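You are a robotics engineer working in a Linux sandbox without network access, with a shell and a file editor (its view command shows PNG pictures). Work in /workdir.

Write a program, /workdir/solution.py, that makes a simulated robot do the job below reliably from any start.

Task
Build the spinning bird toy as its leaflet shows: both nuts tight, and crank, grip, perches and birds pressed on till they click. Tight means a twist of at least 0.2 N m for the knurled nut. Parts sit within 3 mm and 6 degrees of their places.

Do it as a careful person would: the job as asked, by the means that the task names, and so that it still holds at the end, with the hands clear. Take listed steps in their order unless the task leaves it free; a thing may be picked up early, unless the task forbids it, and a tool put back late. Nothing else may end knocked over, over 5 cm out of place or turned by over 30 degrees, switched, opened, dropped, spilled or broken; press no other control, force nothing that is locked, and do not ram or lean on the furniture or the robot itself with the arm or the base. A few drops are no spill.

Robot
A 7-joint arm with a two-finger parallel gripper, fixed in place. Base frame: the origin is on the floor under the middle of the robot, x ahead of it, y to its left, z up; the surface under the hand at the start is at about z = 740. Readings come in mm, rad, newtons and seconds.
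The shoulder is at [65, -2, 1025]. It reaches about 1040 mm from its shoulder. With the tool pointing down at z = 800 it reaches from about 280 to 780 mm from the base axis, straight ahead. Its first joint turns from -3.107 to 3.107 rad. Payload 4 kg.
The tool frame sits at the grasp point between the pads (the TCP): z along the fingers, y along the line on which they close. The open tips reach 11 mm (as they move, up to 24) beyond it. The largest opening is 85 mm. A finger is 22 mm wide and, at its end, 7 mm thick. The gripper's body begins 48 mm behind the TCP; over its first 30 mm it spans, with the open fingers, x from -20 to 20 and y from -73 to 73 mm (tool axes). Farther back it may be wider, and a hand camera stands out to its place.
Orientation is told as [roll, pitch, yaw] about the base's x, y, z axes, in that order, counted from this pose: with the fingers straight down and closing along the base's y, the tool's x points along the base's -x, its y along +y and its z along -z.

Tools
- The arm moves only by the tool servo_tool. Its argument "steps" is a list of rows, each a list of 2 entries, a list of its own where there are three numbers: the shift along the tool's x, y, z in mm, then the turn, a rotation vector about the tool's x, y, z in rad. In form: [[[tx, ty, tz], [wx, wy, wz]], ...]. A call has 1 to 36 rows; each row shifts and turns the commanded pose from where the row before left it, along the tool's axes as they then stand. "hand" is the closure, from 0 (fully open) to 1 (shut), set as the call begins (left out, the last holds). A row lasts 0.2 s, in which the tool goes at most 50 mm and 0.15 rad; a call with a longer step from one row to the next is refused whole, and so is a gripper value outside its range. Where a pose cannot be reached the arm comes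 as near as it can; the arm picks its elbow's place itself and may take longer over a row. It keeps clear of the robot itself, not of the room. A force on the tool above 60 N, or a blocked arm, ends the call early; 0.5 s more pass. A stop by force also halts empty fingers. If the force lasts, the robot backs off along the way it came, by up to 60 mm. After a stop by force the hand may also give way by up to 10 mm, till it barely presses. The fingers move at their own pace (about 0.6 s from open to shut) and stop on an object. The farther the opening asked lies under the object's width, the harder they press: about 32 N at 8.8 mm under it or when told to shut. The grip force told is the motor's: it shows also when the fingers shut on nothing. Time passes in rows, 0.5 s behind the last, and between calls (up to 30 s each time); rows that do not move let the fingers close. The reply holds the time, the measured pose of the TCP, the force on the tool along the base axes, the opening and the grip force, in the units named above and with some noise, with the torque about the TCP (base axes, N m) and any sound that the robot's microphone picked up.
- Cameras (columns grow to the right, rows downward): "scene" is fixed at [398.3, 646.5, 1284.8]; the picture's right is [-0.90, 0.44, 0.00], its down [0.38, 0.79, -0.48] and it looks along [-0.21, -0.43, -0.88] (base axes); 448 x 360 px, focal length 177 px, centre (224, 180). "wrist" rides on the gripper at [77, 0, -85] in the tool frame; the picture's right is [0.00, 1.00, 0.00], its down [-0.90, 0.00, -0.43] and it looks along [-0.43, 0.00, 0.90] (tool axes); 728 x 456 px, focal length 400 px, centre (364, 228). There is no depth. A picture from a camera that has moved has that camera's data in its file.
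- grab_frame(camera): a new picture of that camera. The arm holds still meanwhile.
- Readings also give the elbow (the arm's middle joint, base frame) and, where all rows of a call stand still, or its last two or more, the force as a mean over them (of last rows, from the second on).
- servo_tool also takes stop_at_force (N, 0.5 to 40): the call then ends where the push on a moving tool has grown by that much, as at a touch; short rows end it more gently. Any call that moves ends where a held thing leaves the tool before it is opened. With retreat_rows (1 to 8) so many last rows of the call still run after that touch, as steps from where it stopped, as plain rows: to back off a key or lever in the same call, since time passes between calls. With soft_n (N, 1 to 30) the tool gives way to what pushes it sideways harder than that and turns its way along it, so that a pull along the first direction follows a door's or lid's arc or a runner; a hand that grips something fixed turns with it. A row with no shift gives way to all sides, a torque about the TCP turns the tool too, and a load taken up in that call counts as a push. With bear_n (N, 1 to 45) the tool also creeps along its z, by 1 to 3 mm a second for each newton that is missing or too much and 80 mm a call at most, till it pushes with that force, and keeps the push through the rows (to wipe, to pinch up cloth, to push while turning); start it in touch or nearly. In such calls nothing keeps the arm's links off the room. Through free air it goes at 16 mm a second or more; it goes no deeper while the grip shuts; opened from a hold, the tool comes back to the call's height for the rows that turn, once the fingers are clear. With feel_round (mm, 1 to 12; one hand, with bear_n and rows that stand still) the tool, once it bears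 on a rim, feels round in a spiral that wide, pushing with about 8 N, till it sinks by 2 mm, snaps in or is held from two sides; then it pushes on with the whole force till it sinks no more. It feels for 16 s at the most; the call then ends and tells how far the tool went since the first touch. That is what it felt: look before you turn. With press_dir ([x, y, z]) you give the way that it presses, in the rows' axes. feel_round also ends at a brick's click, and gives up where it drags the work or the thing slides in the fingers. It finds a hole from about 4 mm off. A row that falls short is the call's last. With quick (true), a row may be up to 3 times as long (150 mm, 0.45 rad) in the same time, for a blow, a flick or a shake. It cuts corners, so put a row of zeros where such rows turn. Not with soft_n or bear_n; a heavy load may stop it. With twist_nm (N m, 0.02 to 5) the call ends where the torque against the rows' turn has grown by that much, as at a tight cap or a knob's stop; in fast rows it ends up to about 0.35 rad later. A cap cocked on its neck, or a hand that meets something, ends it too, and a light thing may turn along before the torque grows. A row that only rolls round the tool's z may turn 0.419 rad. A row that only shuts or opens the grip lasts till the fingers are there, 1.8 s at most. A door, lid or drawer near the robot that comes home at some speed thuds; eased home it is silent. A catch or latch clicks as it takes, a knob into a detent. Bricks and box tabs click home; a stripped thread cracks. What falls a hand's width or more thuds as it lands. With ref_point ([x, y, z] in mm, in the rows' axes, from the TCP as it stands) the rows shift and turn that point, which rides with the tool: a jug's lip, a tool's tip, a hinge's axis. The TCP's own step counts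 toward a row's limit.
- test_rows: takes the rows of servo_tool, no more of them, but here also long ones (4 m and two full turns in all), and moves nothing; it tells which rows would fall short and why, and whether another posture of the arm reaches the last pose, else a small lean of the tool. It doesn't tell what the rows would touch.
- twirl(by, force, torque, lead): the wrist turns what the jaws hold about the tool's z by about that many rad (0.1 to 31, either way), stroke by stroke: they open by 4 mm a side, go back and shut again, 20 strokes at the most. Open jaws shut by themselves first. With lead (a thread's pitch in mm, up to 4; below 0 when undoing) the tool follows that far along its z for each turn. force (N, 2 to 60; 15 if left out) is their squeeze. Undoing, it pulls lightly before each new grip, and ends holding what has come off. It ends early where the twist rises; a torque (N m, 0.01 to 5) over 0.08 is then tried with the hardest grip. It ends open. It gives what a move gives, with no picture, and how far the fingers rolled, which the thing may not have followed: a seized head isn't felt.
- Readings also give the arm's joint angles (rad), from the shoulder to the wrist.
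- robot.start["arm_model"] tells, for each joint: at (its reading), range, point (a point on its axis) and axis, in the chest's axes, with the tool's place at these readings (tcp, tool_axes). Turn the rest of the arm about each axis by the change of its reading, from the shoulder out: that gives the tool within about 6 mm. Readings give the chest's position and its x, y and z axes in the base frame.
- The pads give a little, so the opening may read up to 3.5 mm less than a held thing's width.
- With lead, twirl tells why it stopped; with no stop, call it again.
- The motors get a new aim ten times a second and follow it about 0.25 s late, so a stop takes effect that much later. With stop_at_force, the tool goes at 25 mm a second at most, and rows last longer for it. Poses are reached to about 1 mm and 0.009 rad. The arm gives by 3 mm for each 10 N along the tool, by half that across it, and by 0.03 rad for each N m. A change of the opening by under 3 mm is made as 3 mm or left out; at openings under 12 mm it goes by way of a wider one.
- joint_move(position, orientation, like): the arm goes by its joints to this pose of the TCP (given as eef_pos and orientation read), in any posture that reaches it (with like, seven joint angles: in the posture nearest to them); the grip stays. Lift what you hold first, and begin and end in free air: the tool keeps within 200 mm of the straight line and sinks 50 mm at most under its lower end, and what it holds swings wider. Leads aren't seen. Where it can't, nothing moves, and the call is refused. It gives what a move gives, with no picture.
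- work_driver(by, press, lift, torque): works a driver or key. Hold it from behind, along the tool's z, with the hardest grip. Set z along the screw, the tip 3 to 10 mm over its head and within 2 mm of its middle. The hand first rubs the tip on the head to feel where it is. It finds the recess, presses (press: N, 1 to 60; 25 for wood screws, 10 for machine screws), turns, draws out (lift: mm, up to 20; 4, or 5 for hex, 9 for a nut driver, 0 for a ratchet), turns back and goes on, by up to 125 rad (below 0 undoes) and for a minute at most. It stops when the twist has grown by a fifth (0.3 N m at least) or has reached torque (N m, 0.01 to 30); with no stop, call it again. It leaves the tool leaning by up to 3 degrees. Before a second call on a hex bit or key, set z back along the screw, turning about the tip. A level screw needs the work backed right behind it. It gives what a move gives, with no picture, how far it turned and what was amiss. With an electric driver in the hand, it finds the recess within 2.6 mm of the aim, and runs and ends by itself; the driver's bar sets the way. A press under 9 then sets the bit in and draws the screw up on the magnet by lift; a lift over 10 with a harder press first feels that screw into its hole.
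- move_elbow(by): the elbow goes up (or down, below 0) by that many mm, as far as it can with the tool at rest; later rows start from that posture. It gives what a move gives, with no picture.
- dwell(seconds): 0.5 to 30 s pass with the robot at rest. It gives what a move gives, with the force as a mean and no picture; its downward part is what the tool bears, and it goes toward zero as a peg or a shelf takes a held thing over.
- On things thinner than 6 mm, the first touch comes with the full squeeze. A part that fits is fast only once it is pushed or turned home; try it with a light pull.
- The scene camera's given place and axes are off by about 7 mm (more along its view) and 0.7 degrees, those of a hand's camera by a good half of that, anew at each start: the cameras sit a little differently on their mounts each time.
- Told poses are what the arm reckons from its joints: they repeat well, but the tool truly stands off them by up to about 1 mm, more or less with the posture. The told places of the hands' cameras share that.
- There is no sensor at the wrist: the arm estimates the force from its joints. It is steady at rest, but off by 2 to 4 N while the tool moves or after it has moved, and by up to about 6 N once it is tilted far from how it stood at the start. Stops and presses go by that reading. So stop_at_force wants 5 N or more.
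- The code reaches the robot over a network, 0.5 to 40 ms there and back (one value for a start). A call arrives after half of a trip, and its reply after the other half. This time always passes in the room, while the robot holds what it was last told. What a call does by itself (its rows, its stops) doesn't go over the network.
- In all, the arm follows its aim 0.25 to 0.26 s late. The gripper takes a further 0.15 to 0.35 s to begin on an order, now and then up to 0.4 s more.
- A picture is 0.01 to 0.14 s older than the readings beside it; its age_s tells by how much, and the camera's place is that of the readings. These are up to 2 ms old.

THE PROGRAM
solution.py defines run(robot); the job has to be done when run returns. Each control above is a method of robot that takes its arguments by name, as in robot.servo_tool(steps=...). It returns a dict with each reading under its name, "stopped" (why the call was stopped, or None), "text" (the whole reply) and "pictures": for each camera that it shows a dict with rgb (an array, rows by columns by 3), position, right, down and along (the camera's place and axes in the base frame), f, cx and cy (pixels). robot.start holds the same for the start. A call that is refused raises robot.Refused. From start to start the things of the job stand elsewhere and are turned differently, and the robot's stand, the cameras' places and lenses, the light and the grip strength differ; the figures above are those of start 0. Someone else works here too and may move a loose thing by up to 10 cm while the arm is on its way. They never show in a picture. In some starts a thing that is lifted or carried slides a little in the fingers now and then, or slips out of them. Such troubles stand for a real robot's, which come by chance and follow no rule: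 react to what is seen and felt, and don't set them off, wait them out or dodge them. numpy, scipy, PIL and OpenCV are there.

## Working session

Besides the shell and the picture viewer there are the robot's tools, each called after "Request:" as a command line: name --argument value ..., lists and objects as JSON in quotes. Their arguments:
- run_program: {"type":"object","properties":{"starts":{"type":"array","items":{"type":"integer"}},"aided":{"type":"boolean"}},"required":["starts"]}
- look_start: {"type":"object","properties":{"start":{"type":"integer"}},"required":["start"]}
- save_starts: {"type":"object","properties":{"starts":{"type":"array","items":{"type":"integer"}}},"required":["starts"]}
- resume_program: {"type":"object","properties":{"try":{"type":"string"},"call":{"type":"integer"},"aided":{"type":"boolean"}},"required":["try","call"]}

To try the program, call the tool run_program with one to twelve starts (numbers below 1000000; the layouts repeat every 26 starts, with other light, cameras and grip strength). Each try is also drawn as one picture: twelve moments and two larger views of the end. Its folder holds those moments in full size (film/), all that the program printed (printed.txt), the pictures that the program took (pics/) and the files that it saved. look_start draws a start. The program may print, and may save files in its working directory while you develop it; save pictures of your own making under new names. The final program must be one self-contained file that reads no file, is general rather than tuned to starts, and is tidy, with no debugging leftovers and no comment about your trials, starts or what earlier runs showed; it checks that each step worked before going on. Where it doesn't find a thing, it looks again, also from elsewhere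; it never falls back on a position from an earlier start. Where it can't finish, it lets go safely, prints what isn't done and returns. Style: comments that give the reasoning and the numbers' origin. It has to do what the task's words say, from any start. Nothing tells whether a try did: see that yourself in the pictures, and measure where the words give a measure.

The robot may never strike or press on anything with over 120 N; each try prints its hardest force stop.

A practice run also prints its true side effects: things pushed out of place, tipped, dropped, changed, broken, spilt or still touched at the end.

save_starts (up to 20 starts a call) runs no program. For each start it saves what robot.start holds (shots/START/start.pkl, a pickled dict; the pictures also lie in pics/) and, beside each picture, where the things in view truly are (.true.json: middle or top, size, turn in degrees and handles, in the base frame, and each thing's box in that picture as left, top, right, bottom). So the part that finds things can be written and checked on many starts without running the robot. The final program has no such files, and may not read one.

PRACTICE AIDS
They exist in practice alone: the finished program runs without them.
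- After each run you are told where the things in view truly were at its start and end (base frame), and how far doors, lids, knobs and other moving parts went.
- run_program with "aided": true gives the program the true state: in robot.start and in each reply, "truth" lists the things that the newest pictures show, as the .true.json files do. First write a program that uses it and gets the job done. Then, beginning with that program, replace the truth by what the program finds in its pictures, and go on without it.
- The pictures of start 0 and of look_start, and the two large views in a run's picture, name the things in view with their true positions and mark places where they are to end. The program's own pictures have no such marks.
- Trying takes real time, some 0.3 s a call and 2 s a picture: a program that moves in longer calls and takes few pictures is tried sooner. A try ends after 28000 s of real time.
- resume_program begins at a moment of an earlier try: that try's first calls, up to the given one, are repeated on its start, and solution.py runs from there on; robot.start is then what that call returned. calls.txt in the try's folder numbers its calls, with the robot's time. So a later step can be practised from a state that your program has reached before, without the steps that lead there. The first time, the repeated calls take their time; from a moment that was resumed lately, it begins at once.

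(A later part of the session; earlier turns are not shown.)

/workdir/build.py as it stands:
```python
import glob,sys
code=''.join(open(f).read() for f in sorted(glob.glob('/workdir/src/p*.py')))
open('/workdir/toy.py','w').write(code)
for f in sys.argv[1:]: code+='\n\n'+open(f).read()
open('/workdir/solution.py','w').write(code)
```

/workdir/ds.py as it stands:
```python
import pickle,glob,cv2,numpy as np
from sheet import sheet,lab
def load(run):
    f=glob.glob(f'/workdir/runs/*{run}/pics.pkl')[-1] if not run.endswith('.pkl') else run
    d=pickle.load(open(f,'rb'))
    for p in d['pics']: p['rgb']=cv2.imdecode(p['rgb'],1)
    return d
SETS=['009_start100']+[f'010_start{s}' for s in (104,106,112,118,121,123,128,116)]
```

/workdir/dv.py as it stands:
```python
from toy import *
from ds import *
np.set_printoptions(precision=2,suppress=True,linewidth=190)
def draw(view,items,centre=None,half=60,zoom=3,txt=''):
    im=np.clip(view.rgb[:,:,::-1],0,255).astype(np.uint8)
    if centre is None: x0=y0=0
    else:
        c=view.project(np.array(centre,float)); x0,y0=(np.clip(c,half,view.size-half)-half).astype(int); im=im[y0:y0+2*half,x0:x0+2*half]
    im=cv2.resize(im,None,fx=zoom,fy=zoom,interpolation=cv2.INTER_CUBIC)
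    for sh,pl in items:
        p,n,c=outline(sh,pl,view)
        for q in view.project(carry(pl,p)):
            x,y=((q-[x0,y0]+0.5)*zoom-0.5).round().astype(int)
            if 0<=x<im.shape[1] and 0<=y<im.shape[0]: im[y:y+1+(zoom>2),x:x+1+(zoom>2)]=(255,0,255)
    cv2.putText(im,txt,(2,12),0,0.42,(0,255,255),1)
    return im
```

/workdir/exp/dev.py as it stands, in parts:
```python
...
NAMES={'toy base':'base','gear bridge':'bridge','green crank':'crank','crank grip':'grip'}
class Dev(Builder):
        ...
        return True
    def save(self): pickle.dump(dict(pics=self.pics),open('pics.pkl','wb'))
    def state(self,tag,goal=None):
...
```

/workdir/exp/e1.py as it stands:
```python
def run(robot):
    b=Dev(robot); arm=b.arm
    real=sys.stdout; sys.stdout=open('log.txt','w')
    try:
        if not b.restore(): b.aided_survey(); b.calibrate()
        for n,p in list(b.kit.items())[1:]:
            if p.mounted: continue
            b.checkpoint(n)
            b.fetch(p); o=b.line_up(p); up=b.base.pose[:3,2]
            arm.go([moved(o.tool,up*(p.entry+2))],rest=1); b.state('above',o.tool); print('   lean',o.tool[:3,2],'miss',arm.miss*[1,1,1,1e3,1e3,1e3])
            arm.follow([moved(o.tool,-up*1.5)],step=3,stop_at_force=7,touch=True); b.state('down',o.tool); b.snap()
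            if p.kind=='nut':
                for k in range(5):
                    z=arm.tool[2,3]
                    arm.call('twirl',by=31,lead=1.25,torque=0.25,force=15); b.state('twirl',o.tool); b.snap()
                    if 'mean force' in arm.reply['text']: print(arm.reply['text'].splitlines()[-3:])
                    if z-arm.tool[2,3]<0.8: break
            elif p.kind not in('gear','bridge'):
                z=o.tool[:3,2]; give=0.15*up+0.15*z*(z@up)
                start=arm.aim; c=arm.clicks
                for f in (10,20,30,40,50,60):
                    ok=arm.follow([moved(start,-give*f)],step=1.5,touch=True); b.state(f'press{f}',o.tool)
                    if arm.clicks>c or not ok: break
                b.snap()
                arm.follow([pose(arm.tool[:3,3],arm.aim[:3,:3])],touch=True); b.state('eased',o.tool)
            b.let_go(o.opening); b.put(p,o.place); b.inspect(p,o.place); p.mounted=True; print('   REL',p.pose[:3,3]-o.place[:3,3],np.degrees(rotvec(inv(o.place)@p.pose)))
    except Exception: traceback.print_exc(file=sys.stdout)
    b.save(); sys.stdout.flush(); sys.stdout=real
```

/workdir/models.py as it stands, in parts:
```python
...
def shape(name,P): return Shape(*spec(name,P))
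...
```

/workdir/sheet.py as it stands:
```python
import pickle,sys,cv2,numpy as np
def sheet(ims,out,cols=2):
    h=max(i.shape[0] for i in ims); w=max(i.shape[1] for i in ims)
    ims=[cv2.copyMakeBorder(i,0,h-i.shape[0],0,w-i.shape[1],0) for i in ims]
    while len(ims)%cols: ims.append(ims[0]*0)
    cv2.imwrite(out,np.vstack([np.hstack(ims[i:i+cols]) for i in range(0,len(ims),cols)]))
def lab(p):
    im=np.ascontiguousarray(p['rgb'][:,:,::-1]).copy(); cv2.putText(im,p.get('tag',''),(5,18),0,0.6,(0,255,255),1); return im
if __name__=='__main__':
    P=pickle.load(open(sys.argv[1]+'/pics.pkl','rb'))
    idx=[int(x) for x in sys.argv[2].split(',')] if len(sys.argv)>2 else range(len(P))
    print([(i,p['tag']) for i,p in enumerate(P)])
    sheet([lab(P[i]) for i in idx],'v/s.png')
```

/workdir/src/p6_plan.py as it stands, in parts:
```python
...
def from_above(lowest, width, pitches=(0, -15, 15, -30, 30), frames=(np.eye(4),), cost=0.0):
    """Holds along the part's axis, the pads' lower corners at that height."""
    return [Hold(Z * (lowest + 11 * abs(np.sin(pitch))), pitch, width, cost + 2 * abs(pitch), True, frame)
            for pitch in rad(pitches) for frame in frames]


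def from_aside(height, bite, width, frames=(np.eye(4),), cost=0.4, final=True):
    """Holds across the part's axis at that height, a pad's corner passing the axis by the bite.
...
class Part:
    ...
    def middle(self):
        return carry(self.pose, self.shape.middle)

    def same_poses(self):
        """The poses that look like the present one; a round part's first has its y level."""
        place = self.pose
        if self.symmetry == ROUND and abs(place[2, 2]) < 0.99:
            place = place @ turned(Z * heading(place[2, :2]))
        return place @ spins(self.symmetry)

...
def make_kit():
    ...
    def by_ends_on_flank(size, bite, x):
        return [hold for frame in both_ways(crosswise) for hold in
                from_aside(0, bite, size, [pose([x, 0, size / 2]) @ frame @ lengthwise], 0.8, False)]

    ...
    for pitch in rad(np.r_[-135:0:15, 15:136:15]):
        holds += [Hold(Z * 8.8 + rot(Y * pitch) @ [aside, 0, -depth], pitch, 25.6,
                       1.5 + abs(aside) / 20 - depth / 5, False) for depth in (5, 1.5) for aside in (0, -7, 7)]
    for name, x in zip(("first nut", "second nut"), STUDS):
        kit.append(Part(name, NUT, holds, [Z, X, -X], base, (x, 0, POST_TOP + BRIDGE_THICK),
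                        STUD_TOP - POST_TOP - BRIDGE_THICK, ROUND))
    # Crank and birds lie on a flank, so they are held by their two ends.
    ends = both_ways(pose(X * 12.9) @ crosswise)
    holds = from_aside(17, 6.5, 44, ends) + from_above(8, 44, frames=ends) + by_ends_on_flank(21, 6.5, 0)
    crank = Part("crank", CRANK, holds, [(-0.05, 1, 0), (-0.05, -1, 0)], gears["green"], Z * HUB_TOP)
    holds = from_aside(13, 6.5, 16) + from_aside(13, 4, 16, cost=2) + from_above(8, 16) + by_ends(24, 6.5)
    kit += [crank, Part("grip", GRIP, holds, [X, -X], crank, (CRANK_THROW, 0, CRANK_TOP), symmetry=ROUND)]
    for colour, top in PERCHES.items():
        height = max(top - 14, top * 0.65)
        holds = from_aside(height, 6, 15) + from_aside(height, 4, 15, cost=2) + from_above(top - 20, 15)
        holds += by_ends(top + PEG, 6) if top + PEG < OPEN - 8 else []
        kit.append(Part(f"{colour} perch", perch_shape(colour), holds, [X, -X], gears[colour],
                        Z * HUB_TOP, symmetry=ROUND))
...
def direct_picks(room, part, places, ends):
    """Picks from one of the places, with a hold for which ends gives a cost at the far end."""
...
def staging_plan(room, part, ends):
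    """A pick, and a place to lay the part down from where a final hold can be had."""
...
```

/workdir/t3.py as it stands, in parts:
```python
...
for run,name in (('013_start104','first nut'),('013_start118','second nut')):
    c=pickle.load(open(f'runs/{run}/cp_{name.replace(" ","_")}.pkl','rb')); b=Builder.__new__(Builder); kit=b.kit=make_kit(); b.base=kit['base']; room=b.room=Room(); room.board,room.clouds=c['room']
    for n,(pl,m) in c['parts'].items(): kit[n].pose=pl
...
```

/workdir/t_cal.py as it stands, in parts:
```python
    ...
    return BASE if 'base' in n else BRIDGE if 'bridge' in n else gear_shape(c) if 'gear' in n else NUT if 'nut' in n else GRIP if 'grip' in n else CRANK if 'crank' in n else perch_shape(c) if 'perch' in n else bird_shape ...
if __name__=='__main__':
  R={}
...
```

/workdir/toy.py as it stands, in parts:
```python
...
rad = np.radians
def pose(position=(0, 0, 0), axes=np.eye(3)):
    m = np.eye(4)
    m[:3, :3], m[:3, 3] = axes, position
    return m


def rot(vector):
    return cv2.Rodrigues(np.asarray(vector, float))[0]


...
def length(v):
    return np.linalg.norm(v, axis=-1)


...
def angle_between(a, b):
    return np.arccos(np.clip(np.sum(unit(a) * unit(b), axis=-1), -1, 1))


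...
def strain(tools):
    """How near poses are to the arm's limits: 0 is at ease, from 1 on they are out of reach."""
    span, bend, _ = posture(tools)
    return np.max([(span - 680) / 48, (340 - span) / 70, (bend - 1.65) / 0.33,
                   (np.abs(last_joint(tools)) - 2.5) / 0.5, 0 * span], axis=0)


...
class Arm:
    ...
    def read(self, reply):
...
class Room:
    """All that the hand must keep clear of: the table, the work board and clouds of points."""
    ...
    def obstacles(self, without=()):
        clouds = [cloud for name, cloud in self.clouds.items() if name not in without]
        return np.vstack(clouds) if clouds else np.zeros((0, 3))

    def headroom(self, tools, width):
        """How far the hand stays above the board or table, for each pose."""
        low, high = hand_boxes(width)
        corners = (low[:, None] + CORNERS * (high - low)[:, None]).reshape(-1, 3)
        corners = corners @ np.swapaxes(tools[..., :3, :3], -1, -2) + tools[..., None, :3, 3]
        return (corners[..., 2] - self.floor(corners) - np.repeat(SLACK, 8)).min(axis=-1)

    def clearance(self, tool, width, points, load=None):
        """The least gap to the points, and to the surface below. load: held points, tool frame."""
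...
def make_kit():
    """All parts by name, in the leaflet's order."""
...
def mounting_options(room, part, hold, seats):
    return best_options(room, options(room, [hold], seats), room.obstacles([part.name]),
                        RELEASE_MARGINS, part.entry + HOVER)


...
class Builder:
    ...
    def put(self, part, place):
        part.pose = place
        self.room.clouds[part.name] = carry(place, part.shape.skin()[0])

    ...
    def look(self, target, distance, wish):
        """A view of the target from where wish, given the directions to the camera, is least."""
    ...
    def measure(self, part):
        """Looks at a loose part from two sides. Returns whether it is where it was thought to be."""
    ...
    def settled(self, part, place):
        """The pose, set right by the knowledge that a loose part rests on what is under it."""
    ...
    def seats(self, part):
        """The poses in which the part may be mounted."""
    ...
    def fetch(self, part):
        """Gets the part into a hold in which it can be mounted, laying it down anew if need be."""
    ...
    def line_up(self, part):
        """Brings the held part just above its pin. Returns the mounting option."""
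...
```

```bash
cd /workdir
cat > t4.py <<'EOF'
from dv import *
import time,sys
def setup(run,name):
    c=pickle.load(open(f'runs/{run}/cp_{name.replace(" ","_")}.pkl','rb')); b=Builder.__new__(Builder); kit=b.kit=make_kit(); b.base=kit['base']; room=b.room=Room(); room.board,room.clouds=c['room']
    for n,(pl,m) in c['parts'].items(): kit[n].pose=pl
    d=load(run); p=kit[name]; b.put(p,b.settled(p,d['pics'][-1]['fits'][0][1])); return b,p,room
if __name__=='__main__':
  for run in ('014_start104','014_start118'):
    b,p,room=setup(run,'crank')
    print(p.pose.round(2))
    ends={h:1 for h in p.holds if h.final and mounting_options(room,p,h,b.seats(p))}
    points=room.obstacles([p.name])
    for h in p.holds:
        t=p.pose@h.tool
        if t[2,2]<0.05: print(h.final,h.width,'z in part',h.tool[:3,2].round(2),'y',h.tool[:3,1].round(2),'world z',t[:3,2].round(2),'strain %.2f head %.1f %.1f'%(strain(t),room.headroom(t,h.width),room.headroom(t,h.width+8)),np.round(room.clearance(t,h.width+8,points),1))
EOF
python3 t4.py
```

```text
[[ -0.09  -0.     1.   506.29]
 [  0.99   0.05   0.09   9.39]
 [ -0.05   1.     0.   759.26]
 [  0.     0.     0.     1.  ]]
True 44 z in part [-0.   -0.71 -0.71] y [ 1. -0.  0.] world z [-0.7  -0.1  -0.71] strain 1.26 head 0.7 1.4 [14.   1.4]
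True 44 z in part [-0.   -0.87 -0.5 ] y [ 1. -0.  0.] world z [-0.49 -0.09 -0.86] strain 1.26 head 0.7 1.6 [43.9  1.6]
False 44 z in part [-0.   -0.97 -0.26] y [ 1. -0.  0.] world z [-0.25 -0.07 -0.96] strain 1.27 head 0.7 1.8 [53.5  1.8]
False 44 z in part [-0. -1. -0.] y [ 1. -0.  0.] world z [ 0.   -0.05 -1.  ] strain 1.28 head 0.7 1.8 [60.   1.8]
False 44 z in part [-0.   -0.97  0.26] y [ 1. -0.  0.] world z [ 0.26 -0.03 -0.96] strain 1.27 head 0.7 1.8 [60.   1.8]
False 44 z in part [-0.   -0.87  0.5 ] y [ 1. -0.  0.] world z [ 0.5   0.   -0.86] strain 1.24 head 0.7 1.6 [60.   1.6]
False 44 z in part [-0.   -0.71  0.71] y [ 1. -0.  0.] world z [ 0.71  0.03 -0.71] strain 1.46 head 0.7 1.4 [60.   1.4]
True 44 z in part [-0.   -0.71 -0.71] y [-1.  0.  0.] world z [-0.7  -0.1  -0.71] strain 0.75 head 0.3 0.3 [-2.9  0.3]
True 44 z in part [-0.   -0.87 -0.5 ] y [-1.  0.  0.] world z [-0.49 -0.09 -0.86] strain 0.00 head 0.7 1.6 [18.9  1.6]
False 44 z in part [-0.   -0.97 -0.26] y [-1.  0.  0.] world z [-0.25 -0.07 -0.96] strain 0.00 head 0.7 1.8 [53.5  1.8]
False 44 z in part [-0. -1. -0.] y [-1.  0.  0.] world z [ 0.   -0.05 -1.  ] strain 0.00 head 0.7 1.8 [60.   1.8]
False 44 z in part [-0.   -0.97  0.26] y [-1.  0.  0.] world z [ 0.26 -0.03 -0.96] strain 0.00 head 0.7 1.8 [60.   1.8]
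False 44 z in part [-0.   -0.87  0.5 ] y [-1.  0.  0.] world z [ 0.5   0.   -0.86] strain 0.53 head 0.7 1.6 [60.   1.6]
False 44 z in part [-0.   -0.71  0.71] y [-1.  0.  0.] world z [ 0.71  0.03 -0.71] strain 1.46 head 0.7 1.4 [60.   1.4]
True 44 z in part [ 0.  0. -1.] y [-1.  0.  0.] world z [-1.   -0.09 -0.  ] strain 3.53 head -96.5 -96.5 [-37.7 -96.5]
True 44 z in part [ 0.  0. -1.] y [ 1. -0.  0.] world z [-1.   -0.09 -0.  ] strain 3.53 head -60.3 -60.3 [-37.7 -60.3]
True 44 z in part [-0.   -0.26 -0.97] y [ 1. -0.  0.] world z [-0.96 -0.1  -0.26] strain 3.03 head -32.3 -32.3 [-25.5 -32.3]
True 44 z in part [-0.   -0.26 -0.97] y [-1.  0.  0.] world z [-0.96 -0.1  -0.26] strain 3.03 head -68.8 -68.8 [-26.5 -68.8]
True 44 z in part [-0.   -0.5  -0.87] y [ 1. -0.  0.] world z [-0.86 -0.1  -0.5 ] strain 2.52 head -2.3 -1.9 [-11.8  -1.9]
True 44 z in part [-0.   -0.5  -0.87] y [-1.  0.  0.] world z [-0.86 -0.1  -0.5 ] strain 2.52 head -36.3 -36.3 [-25.8 -36.3]
False 21 z in part [-0.71 -0.71 -0.  ] y [-0.  0.  1.] world z [ 0.06 -0.74 -0.67] strain 0.00 head -2.9 -2.9 [38.  -2.9]
False 21 z in part [-0.5  -0.87 -0.  ] y [-0.  0.  1.] world z [ 0.05 -0.54 -0.84] strain 0.00 head 2.6 3.0 [40.1  3. ]
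False 21 z in part [-0.26 -0.97 -0.  ] y [-0.  0.  1.] world z [ 0.03 -0.31 -0.95] strain 0.00 head 2.3 2.8 [42.2  2.8]
False 21 z in part [-0. -1. -0.] y [-0.  0.  1.] world z [ 0.   -0.05 -1.  ] strain 0.00 head 2.2 2.7 [42.8  2.7]
False 21 z in part [ 0.26 -0.97  0.  ] y [-0.  0.  1.] world z [-0.02  0.21 -0.98] strain 0.00 head 3.3 3.8 [47.9  3.8]
False 21 z in part [ 0.5  -0.87  0.  ] y [-0.  0.  1.] world z [-0.04  0.45 -0.89] strain 0.00 head 3.0 3.4 [49.7  3.4]
False 21 z in part [ 0.71 -0.71  0.  ] y [-0.  0.  1.] world z [-0.06  0.67 -0.74] strain 0.00 head 2.8 3.1 [49.9  3.1]
False 21 z in part [ 0.71 -0.71 -0.  ] y [ 0. -0.  1.] world z [-0.06  0.67 -0.74] strain 0.00 head 2.8 3.1 [49.9  3.1]
False 21 z in part [ 0.5  -0.87 -0.  ] y [ 0. -0.  1.] world z [-0.04  0.45 -0.89] strain 0.00 head 3.0 3.4 [49.7  3.4]
False 21 z in part [ 0.26 -0.97 -0.  ] y [ 0. -0.  1.] world z [-0.02  0.21 -0.98] strain 0.00 head 3.3 3.8 [47.9  3.8]
False 21 z in part [-0. -1. -0.] y [ 0. -0.  1.] world z [ 0.   -0.05 -1.  ] strain 0.00 head 2.2 2.7 [42.8  2.7]
False 21 z in part [-0.26 -0.97  0.  ] y [ 0. -0.  1.] world z [ 0.03 -0.31 -0.95] strain 0.00 head 2.3 2.8 [42.2  2.8]
False 21 z in part [-0.5  -0.87  0.  ] y [ 0. -0.  1.] world z [ 0.05 -0.54 -0.84] strain 0.00 head 2.6 3.0 [40.1  3. ]
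False 21 z in part [-0.71 -0.71  0.  ] y [ 0. -0.  1.] world z [ 0.06 -0.74 -0.67] strain 0.00 head -2.9 -2.9 [38.  -2.9]
[[  0.6   -0.42  -0.68 495.9 ]
 [ -0.8   -0.31  -0.51  75.44]
 [  0.01   0.85  -0.52 758.52]
 [  0.     0.     0.     1.  ]]
True 44 z in part [-0.   -0.71 -0.71] y [ 1. -0.  0.] world z [ 0.78  0.58 -0.24] strain 0.67 head -27.7 -27.7 [ 60.  -27.7]
True 44 z in part [-0.   -0.87 -0.5 ] y [ 1. -0.  0.] world z [ 0.71  0.52 -0.48] strain 1.16 head -0.4 -0.4 [60.  -0.4]
False 44 z in part [-0.   -0.97 -0.26] y [ 1. -0.  0.] world z [ 0.58  0.43 -0.69] strain 1.14 head -1.0 -0.1 [60.  -0.1]
False 44 z in part [-0. -1. -0.] y [ 1. -0.  0.] world z [ 0.42  0.31 -0.85] strain 0.59 head -1.7 -0.5 [60.  -0.5]
False 44 z in part [-0.   -0.97  0.26] y [ 1. -0.  0.] world z [ 0.23  0.16 -0.96] strain 0.00 head 3.0 4.2 [60.   4.2]
False 44 z in part [-0.   -0.87  0.5 ] y [ 1. -0.  0.] world z [ 0.02  0.01 -1.  ] strain 0.00 head 5.5 6.8 [60.   6.8]
False 44 z in part [-0.   -0.71  0.71] y [ 1. -0.  0.] world z [-0.19 -0.15 -0.97] strain 0.00 head 4.1 5.3 [60.   5.3]
True 44 z in part [-0.   -0.71 -0.71] y [-1.  0.  0.] world z [ 0.78  0.58 -0.24] strain 0.67 head -64.1 -64.1 [ 60.  -64.1]
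True 44 z in part [-0.   -0.87 -0.5 ] y [-1.  0.  0.] world z [ 0.71  0.52 -0.48] strain 1.16 head -34.9 -34.9 [ 60.  -34.9]
False 44 z in part [-0.   -0.97 -0.26] y [-1.  0.  0.] world z [ 0.58  0.43 -0.69] strain 1.14 head -4.5 -4.5 [60.  -4.5]
False 44 z in part [-0. -1. -0.] y [-1.  0.  0.] world z [ 0.42  0.31 -0.85] strain 0.59 head -1.7 -0.5 [60.  -0.5]
False 44 z in part [-0.   -0.97  0.26] y [-1.  0.  0.] world z [ 0.23  0.16 -0.96] strain 0.02 head 3.0 4.2 [60.   4.2]
False 44 z in part [-0.   -0.87  0.5 ] y [-1.  0.  0.] world z [ 0.02  0.01 -1.  ] strain 0.24 head 5.5 6.8 [60.   6.8]
False 44 z in part [-0.   -0.71  0.71] y [-1.  0.  0.] world z [-0.19 -0.15 -0.97] strain 0.41 head 4.1 5.3 [60.   5.3]
True 44 z in part [-0.   -0.5  -0.87] y [ 1. -0.  0.] world z [0.8  0.6  0.02] strain 0.27 head -59.9 -59.9 [ 60.  -59.9]
True 44 z in part [-0.   -0.5  -0.87] y [-1.  0.  0.] world z [0.8  0.6  0.02] strain 0.27 head -95.8 -95.8 [ 60.  -95.8]
False 21 z in part [-0.71 -0.71 -0.  ] y [-0.  0.  1.] world z [-0.13  0.78 -0.61] strain 0.00 head -4.0 -4.0 [60. -4.]
False 21 z in part [-0.5  -0.87 -0.  ] y [-0.  0.  1.] world z [ 0.06  0.67 -0.74] strain 0.00 head -1.5 -3.3 [60.  -3.3]
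False 21 z in part [-0.26 -0.97 -0.  ] y [-0.  0.  1.] world z [ 0.25  0.5  -0.83] strain 0.00 head -1.5 -3.2 [60.  -3.2]
False 21 z in part [-0. -1. -0.] y [-0.  0.  1.] world z [ 0.42  0.31 -0.85] strain 0.67 head -1.6 -3.3 [60.  -3.3]
False 21 z in part [ 0.26 -0.97  0.  ] y [-0.  0.  1.] world z [ 0.56  0.09 -0.82] strain 1.32 head -1.6 -3.3 [60.  -3.3]
False 21 z in part [ 0.5  -0.87  0.  ] y [-0.  0.  1.] world z [ 0.66 -0.14 -0.74] strain 1.42 head -1.6 -3.3 [60.  -3.3]
False 21 z in part [ 0.71 -0.71  0.  ] y [-0.  0.  1.] world z [ 0.72 -0.35 -0.6 ] strain 0.95 head -1.6 -3.3 [60.  -3.3]
False 21 z in part [ 0.71 -0.71 -0.  ] y [ 0. -0.  1.] world z [ 0.72 -0.35 -0.6 ] strain 0.95 head -1.6 -3.3 [60.  -3.3]
False 21 z in part [ 0.5  -0.87 -0.  ] y [ 0. -0.  1.] world z [ 0.66 -0.14 -0.74] strain 1.42 head -1.6 -3.3 [60.  -3.3]
False 21 z in part [ 0.26 -0.97 -0.  ] y [ 0. -0.  1.] world z [ 0.56  0.09 -0.82] strain 1.32 head -1.6 -3.3 [60.  -3.3]
False 21 z in part [-0. -1. -0.] y [ 0. -0.  1.] world z [ 0.42  0.31 -0.85] strain 0.67 head -1.6 -3.3 [60.  -3.3]
False 21 z in part [-0.26 -0.97  0.  ] y [ 0. -0.  1.] world z [ 0.25  0.5  -0.83] strain 0.00 head -1.5 -3.2 [60.  -3.2]
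False 21 z in part [-0.5  -0.87  0.  ] y [ 0. -0.  1.] world z [ 0.06  0.67 -0.74] strain 0.00 head -1.5 -3.3 [60.  -3.3]
False 21 z in part [-0.71 -0.71  0.  ] y [ 0. -0.  1.] world z [-0.13  0.78 -0.61] strain 0.00 head -4.0 -4.0 [60. -4.]
```

```bash
cd /workdir && cat pv.py dv.py ds.py && python3 pv.py 014_start104 83,84 && grep -n "636\.9\|637\." runs/014_start104/calls.txt; grep -n "651\." runs/014_start118/calls.txt
```

```text
# python3 pv.py RUN idx,idx [half zoom cols] : pictures of a dev run with fits overlaid
from dv import *
import sys
kit=make_kit(); d=load(sys.argv[1]); a=sys.argv[3:]+[None]*3
half=int(a[0] or 0); zoom=float(a[1] or 1); ims=[]
for i in map(int,sys.argv[2].split(',')):
    p=d['pics'][i]; v=View(p,p['width'],p['m']); items=[(kit[n].shape,pl) for n,pl in p.get('fits',[])]
    c=carry(items[0][1],items[0][0].middle) if items else carry(v.tool,[0,0,20])
    if 'F' in sys.argv: items=items+[(v.fingers,v.tool)]; v.blocked=lambda r,*a:np.zeros(len(r),bool)
    ims.append(draw(v,items,c if half else None,half,int(zoom),f"{i} {p['tag']}"))
sheet(ims,'v/s.png',int(a[2] or 2))
from toy import *
from ds import *
np.set_printoptions(precision=2,suppress=True,linewidth=190)
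def draw(view,items,centre=None,half=60,zoom=3,txt=''):
    im=np.clip(view.rgb[:,:,::-1],0,255).astype(np.uint8)
    if centre is None: x0=y0=0
    else:
        c=view.project(np.array(centre,float)); x0,y0=(np.clip(c,half,view.size-half)-half).astype(int); im=im[y0:y0+2*half,x0:x0+2*half]
    im=cv2.resize(im,None,fx=zoom,fy=zoom,interpolation=cv2.INTER_CUBIC)
    for sh,pl in items:
        p,n,c=outline(sh,pl,view)
        for q in view.project(carry(pl,p)):
            x,y=((q-[x0,y0]+0.5)*zoom-0.5).round().astype(int)
            if 0<=x<im.shape[1] and 0<=y<im.shape[0]: im[y:y+1+(zoom>2),x:x+1+(zoom>2)]=(255,0,255)
    cv2.putText(im,txt,(2,12),0,0.42,(0,255,255),1)
    return im
import pickle,glob,cv2,numpy as np
from sheet import sheet,lab
def load(run):
    f=glob.glob(f'/workdir/runs/*{run}/pics.pkl')[-1] if not run.endswith('.pkl') else run
    d=pickle.load(open(f,'rb'))
    for p in d['pics']: p['rgb']=cv2.imdecode(p['rgb'],1)
    return d
SETS=['009_start100']+[f'010_start{s}' for s in (104,106,112,118,121,123,128,116)]
263:263 636.9 s servo_tool
264:264 637.0 s test_rows
285:285 651.2 s servo_tool
286:286 651.3 s test_rows
```

```bash
cd /workdir && python3 - <<'EOF'
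s=open('src/p6_plan.py').read()
s=s.replace("""    holds = from_aside(17, 6.5, 44, ends) + from_above(8, 44, frames=ends) + by_ends_on_flank(21, 6.5, 0)
""","""    holds = from_aside(17, 5.8, 44, ends) + from_aside(17, 4, 44, ends, 2) + from_above(8, 44, frames=ends)
    holds += by_ends_on_flank(21, 6.5, 0)
""")
open('src/p6_plan.py','w').write(s)
s=open('exp/dev.py').read()
s=s.replace("    def save(self)","""    def measure(self,part):
        if super().measure(part): return True
        self.look(part.middle(),330,lambda b,t:angle_between(b,Z))
        for t in self.frame['truth']:
            if NAMES.get(t['name'],t['name'])==part.name or (part.kind=='nut' and 'nut' in t['name'] and length(t['centre']-part.middle())<110):
                a=rot(Z*rad(t['yaw']))
                if t['tilt']>60: a=a@rot(X*np.pi/2)
                print('REFOUND',t['centre'],part.middle()); self.put(part,pose(np.array(t['centre'])-a@part.shape.middle,a))
        return super().measure(part)
    def save(self)""")
open('exp/dev.py','w').write(s)
s=open('exp/e1.py').read()
s=s.replace("if p.mounted: continue","if p.mounted or p.kind=='nut': continue")
s=s.replace("            b.fetch(p); o=b.line_up(p);","            try: b.fetch(p)\n            except Trouble as e:\n                print('TROUBLE',e)\n                if b.part or p.kind in('gear','bridge'): raise\n                if p.kind in('crank','perch'): [setattr(c,'mounted',True) for c in b.kit.values() if c.parent is p]\n                continue\n            o=b.line_up(p);")
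open('exp/e1.py','w').write(s)
EOF
python3 build.py exp/dev.py exp/e1.py && cat > t5.py <<'EOF'
from t4 import *
for run in ('014_start104','014_start118'):
    b,p,room=setup(run,'crank')
    ends={h:1 for h in p.holds if h.final and mounting_options(room,p,h,b.seats(p))}
    print(len(ends),[(o.cost,o.tool[:3,2]) for o in direct_picks(room,p,p.same_poses(),ends)]); pl=staging_plan(room,p,ends); print(pl and [(o.cost,o.tool[:3,2],o.place[:3,2:].T) for o in pl])
EOF
python3 t5.py
```

```text
26 [(np.float64(2.5538284041910675), array([-0.49, -0.09, -0.86])), (np.float64(4.1428607828196915), array([-0.49, -0.09, -0.86]))]
[(np.float64(2.631863902700707), array([ 0.03, -0.31, -0.95]), array([[  1.  ,   0.09,   0.  ],
       [506.29,   9.39, 759.26]])), (np.float64(1.5973962132414532), array([-0.27,  0.14, -0.95]), array([[ -0.46,  -0.89,   0.  ],
       [420.55, 360.05, 759.26]]))]
26 []
[(np.float64(1.9784930909604272), array([ 0.23,  0.16, -0.96]), array([[ -0.68,  -0.51,  -0.52],
       [495.9 ,  75.44, 758.52]])), (np.float64(1.4964698656940143), array([-0.24, -0.1 , -0.96]), array([[ -0.84,  -0.54,   0.  ],
       [540.96, 122.89, 759.26]]))]
```

Request:
run_program --starts '[104,118,128,116]' --aided true

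```text
start 104: the program ran to its end; ended at 565 s after 491 calls; force stops 0; side effects: none; picture: runs/015_start104/film.png
truly, at the start (base frame, mm): toy base middle [590.0, 301.0, 778.0], turned -78.0 degrees; green gear middle [419.0, 562.0, 767.0], turned 93.0 degrees; red gear middle [507.0, 485.0, 765.0], turned 142.0 degrees; yellow gear middle [222.0, 412.0, 768.0], turned 48.0 degrees; blue gear middle [340.0, 305.0, 768.0], turned -156.0 degrees; gear bridge middle [478.0, 139.0, 761.0], turned -45.0 degrees; knurled nut middle [200.0, 482.0, 751.0], turned 72.0 degrees; knurled nut middle [255.0, 350.0, 757.0], turned -168.0 degrees; green crank middle [521.0, 23.0, 758.0], turned 95.0 degrees; crank grip middle [632.0, 68.0, 758.0], turned 74.0 degrees; red perch middle [764.0, 128.0, 805.0], turned -45.0 degrees; red bird middle [878.0, 53.0, 759.0], turned -11.0 degrees; yellow perch middle [711.0, 75.0, 787.0], turned -45.0 degrees; yellow bird middle [747.0, 204.0, 759.0], turned -11.0 degrees; blue perch middle [700.0, 33.0, 757.0], turned 65.0 degrees; blue bird middle [621.0, 24.0, 759.0], turned -36.0 degrees
truly, at the end (base frame, mm):

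start 118: the program ran to its end; ended at 308 s after 260 calls; force stops 0; side effects: birds grip is still touched; picture: runs/015_start118/film.png
truly, at the start (base frame, mm): toy base middle [597.0, 301.0, 778.0], turned -36.0 degrees; green gear middle [155.0, 507.0, 768.0], turned 63.0 degrees; red gear middle [267.0, 418.0, 768.0], turned 136.0 degrees; yellow gear middle [419.0, 405.0, 768.0], turned 55.0 degrees; blue gear middle [567.0, 539.0, 758.0], turned 102.0 degrees; gear bridge middle [465.0, 230.0, 761.0], turned -47.0 degrees; knurled nut middle [346.0, 608.0, 757.0], turned -129.0 degrees; knurled nut middle [282.0, 659.0, 751.0], turned 99.0 degrees; green crank middle [494.0, 57.0, 751.0], turned -54.0 degrees; crank grip middle [541.0, 224.0, 758.0], turned 100.0 degrees; red perch middle [751.0, 209.0, 805.0], turned -47.0 degrees; red bird middle [764.0, 1.0, 759.0], turned -74.0 degrees; yellow perch middle [696.0, 158.0, 787.0], turned -47.0 degrees; yellow bird middle [817.0, 239.0, 751.0], turned 138.0 degrees; blue perch middle [648.0, 66.0, 757.0], turned 40.0 degrees; blue bird middle [900.0, 142.0, 755.0], turned 96.0 degrees
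truly, at the end (base frame, mm): toy base middle [597.0, 301.0, 778.0], turned -36.0 degrees; green gear middle [534.0, 347.0, 790.0], turned 10.0 degrees; red gear middle [580.0, 314.0, 790.0], turned 39.0 degrees; blue gear middle [659.0, 257.0, 790.0], turned 41.0 degrees; gear bridge middle [597.0, 301.0, 789.0], turned -36.0 degrees; green crank middle [524.0, 338.0, 815.0], turned -141.0 degrees; crank grip middle [541.0, 224.0, 758.0], turned 100.0 degrees; red perch middle [751.0, 209.0, 805.0], turned -47.0 degrees; red bird middle [764.0, 1.0, 759.0], turned -74.0 degrees; yellow perch middle [696.0, 158.0, 787.0], turned -47.0 degrees; yellow bird middle [817.0, 239.0, 751.0], turned 138.0 degrees; blue perch middle [648.0, 66.0, 757.0], turned 40.0 degrees; blue bird middle [900.0, 142.0, 755.0], turned 96.0 degrees; grey work board middle [527.0, 288.0, 751.0], turned -47.0 degrees; bird toy leaflet middle [746.0, 576.0, 873.0], turned -47.0 degrees

start 128: the program ran to its end; ended at 547 s after 469 calls; force stops 0; side effects: none; picture: runs/015_start128/film.png
truly, at the start (base frame, mm): toy base middle [580.0, -112.0, 778.0], turned 77.0 degrees; green gear middle [367.0, 288.0, 768.0], turned 128.0 degrees; red gear middle [494.0, 218.0, 768.0], turned -168.0 degrees; yellow gear middle [497.0, 343.0, 768.0], turned -118.0 degrees; blue gear middle [662.0, 111.0, 763.0], turned 65.0 degrees; gear bridge middle [386.0, -77.0, 761.0], turned -89.0 degrees; knurled nut middle [644.0, 209.0, 750.0], turned -147.0 degrees; knurled nut middle [341.0, 185.0, 757.0], turned -132.0 degrees; green crank middle [432.0, -198.0, 758.0], turned 92.0 degrees; crank grip middle [669.0, -381.0, 748.0], turned -62.0 degrees; red perch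 middle [584.0, -284.0, 805.0], turned -89.0 degrees; red bird middle [376.0, -387.0, 759.0], turned 43.0 degrees; yellow perch middle [509.0, -285.0, 787.0], turned -89.0 degrees; yellow bird middle [477.0, -453.0, 759.0], turned 79.0 degrees; blue perch middle [526.0, -460.0, 757.0], turned -39.0 degrees; blue bird middle [434.0, -98.0, 759.0], turned 66.0 degrees
truly, at the end (base frame, mm): toy base middle [580.0, -112.0, 778.0], turned 77.0 degrees; green gear middle [562.0, -189.0, 790.0], turned 77.0 degrees; red gear middle [576.0, -133.0, 790.0], turned -117.0 degrees; yellow gear middle [586.0, -85.0, 790.0], turned -104.0 degrees; blue gear middle [597.0, -38.0, 790.0], turned 127.0 degrees; gear bridge middle [580.0, -113.0, 789.0], turned 77.0 degrees; knurled nut middle [644.0, 209.0, 750.0], turned -147.0 degrees; knurled nut middle [341.0, 185.0, 757.0], turned -132.0 degrees; green crank middle [575.0, -185.0, 815.0], turned 16.0 degrees; red perch middle [594.0, -280.0, 805.0], turned -89.0 degrees; yellow perch middle [586.0, -85.0, 837.0], turned -58.0 degrees; yellow bird middle [582.0, -85.0, 880.0], turned -12.0 degrees; blue perch middle [597.0, -37.0, 820.0], turned 100.0 degrees; blue bird middle [593.0, -38.0, 846.0], turned 0.0 degrees; grey work board middle [471.0, -76.0, 751.0], turned -89.0 degrees; bird toy leaflet middle [842.0, -199.0, 873.0], turned -90.0 degrees

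start 116: the program ran to its end; ended at 274 s after 238 calls; force stops 0; side effects: birds grip is still touched; picture: runs/015_start116/film.png
truly, at the start (base frame, mm): toy base middle [571.0, -221.0, 776.0], turned 41.0 degrees; green gear middle [353.0, 62.0, 768.0], turned -57.0 degrees; red gear middle [356.0, -66.0, 768.0], turned -34.0 degrees; yellow gear middle [556.0, 137.0, 768.0], turned -4.0 degrees; blue gear middle [517.0, -21.0, 768.0], turned 25.0 degrees; gear bridge middle [384.0, -275.0, 761.0], turned -90.0 degrees; knurled nut middle [610.0, 35.0, 757.0], turned 16.0 degrees; knurled nut middle [619.0, 98.0, 757.0], turned 32.0 degrees; green crank middle [314.0, -202.0, 758.0], turned 72.0 degrees; red perch middle [580.0, -484.0, 805.0], turned -90.0 degrees; yellow perch middle [505.0, -485.0, 787.0], turned -90.0 degrees; yellow bird middle [644.0, -404.0, 751.0], turned -53.0 degrees; blue perch middle [458.0, -372.0, 757.0], turned -121.0 degrees; blue bird middle [305.0, -517.0, 759.0], turned 30.0 degrees; grey work board middle [469.0, -275.0, 751.0], turned -90.0 degrees; bird toy leaflet middle [847.0, -333.0, 873.0], turned -88.0 degrees
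truly, at the end (base frame, mm): toy base middle [571.0, -221.0, 776.0], turned 41.0 degrees; green gear middle [513.0, -273.0, 790.0], turned -93.0 degrees; gear bridge middle [572.0, -222.0, 787.0], turned 41.0 degrees; crank grip middle [292.0, -283.0, 748.0], turned -159.0 degrees; red perch middle [580.0, -484.0, 805.0], turned -90.0 degrees; yellow perch middle [505.0, -485.0, 787.0], turned -90.0 degrees; yellow bird middle [644.0, -404.0, 751.0], turned -54.0 degrees; blue perch middle [458.0, -372.0, 758.0], turned -121.0 degrees; grey work board middle [469.0, -275.0, 751.0], turned -90.0 degrees
```

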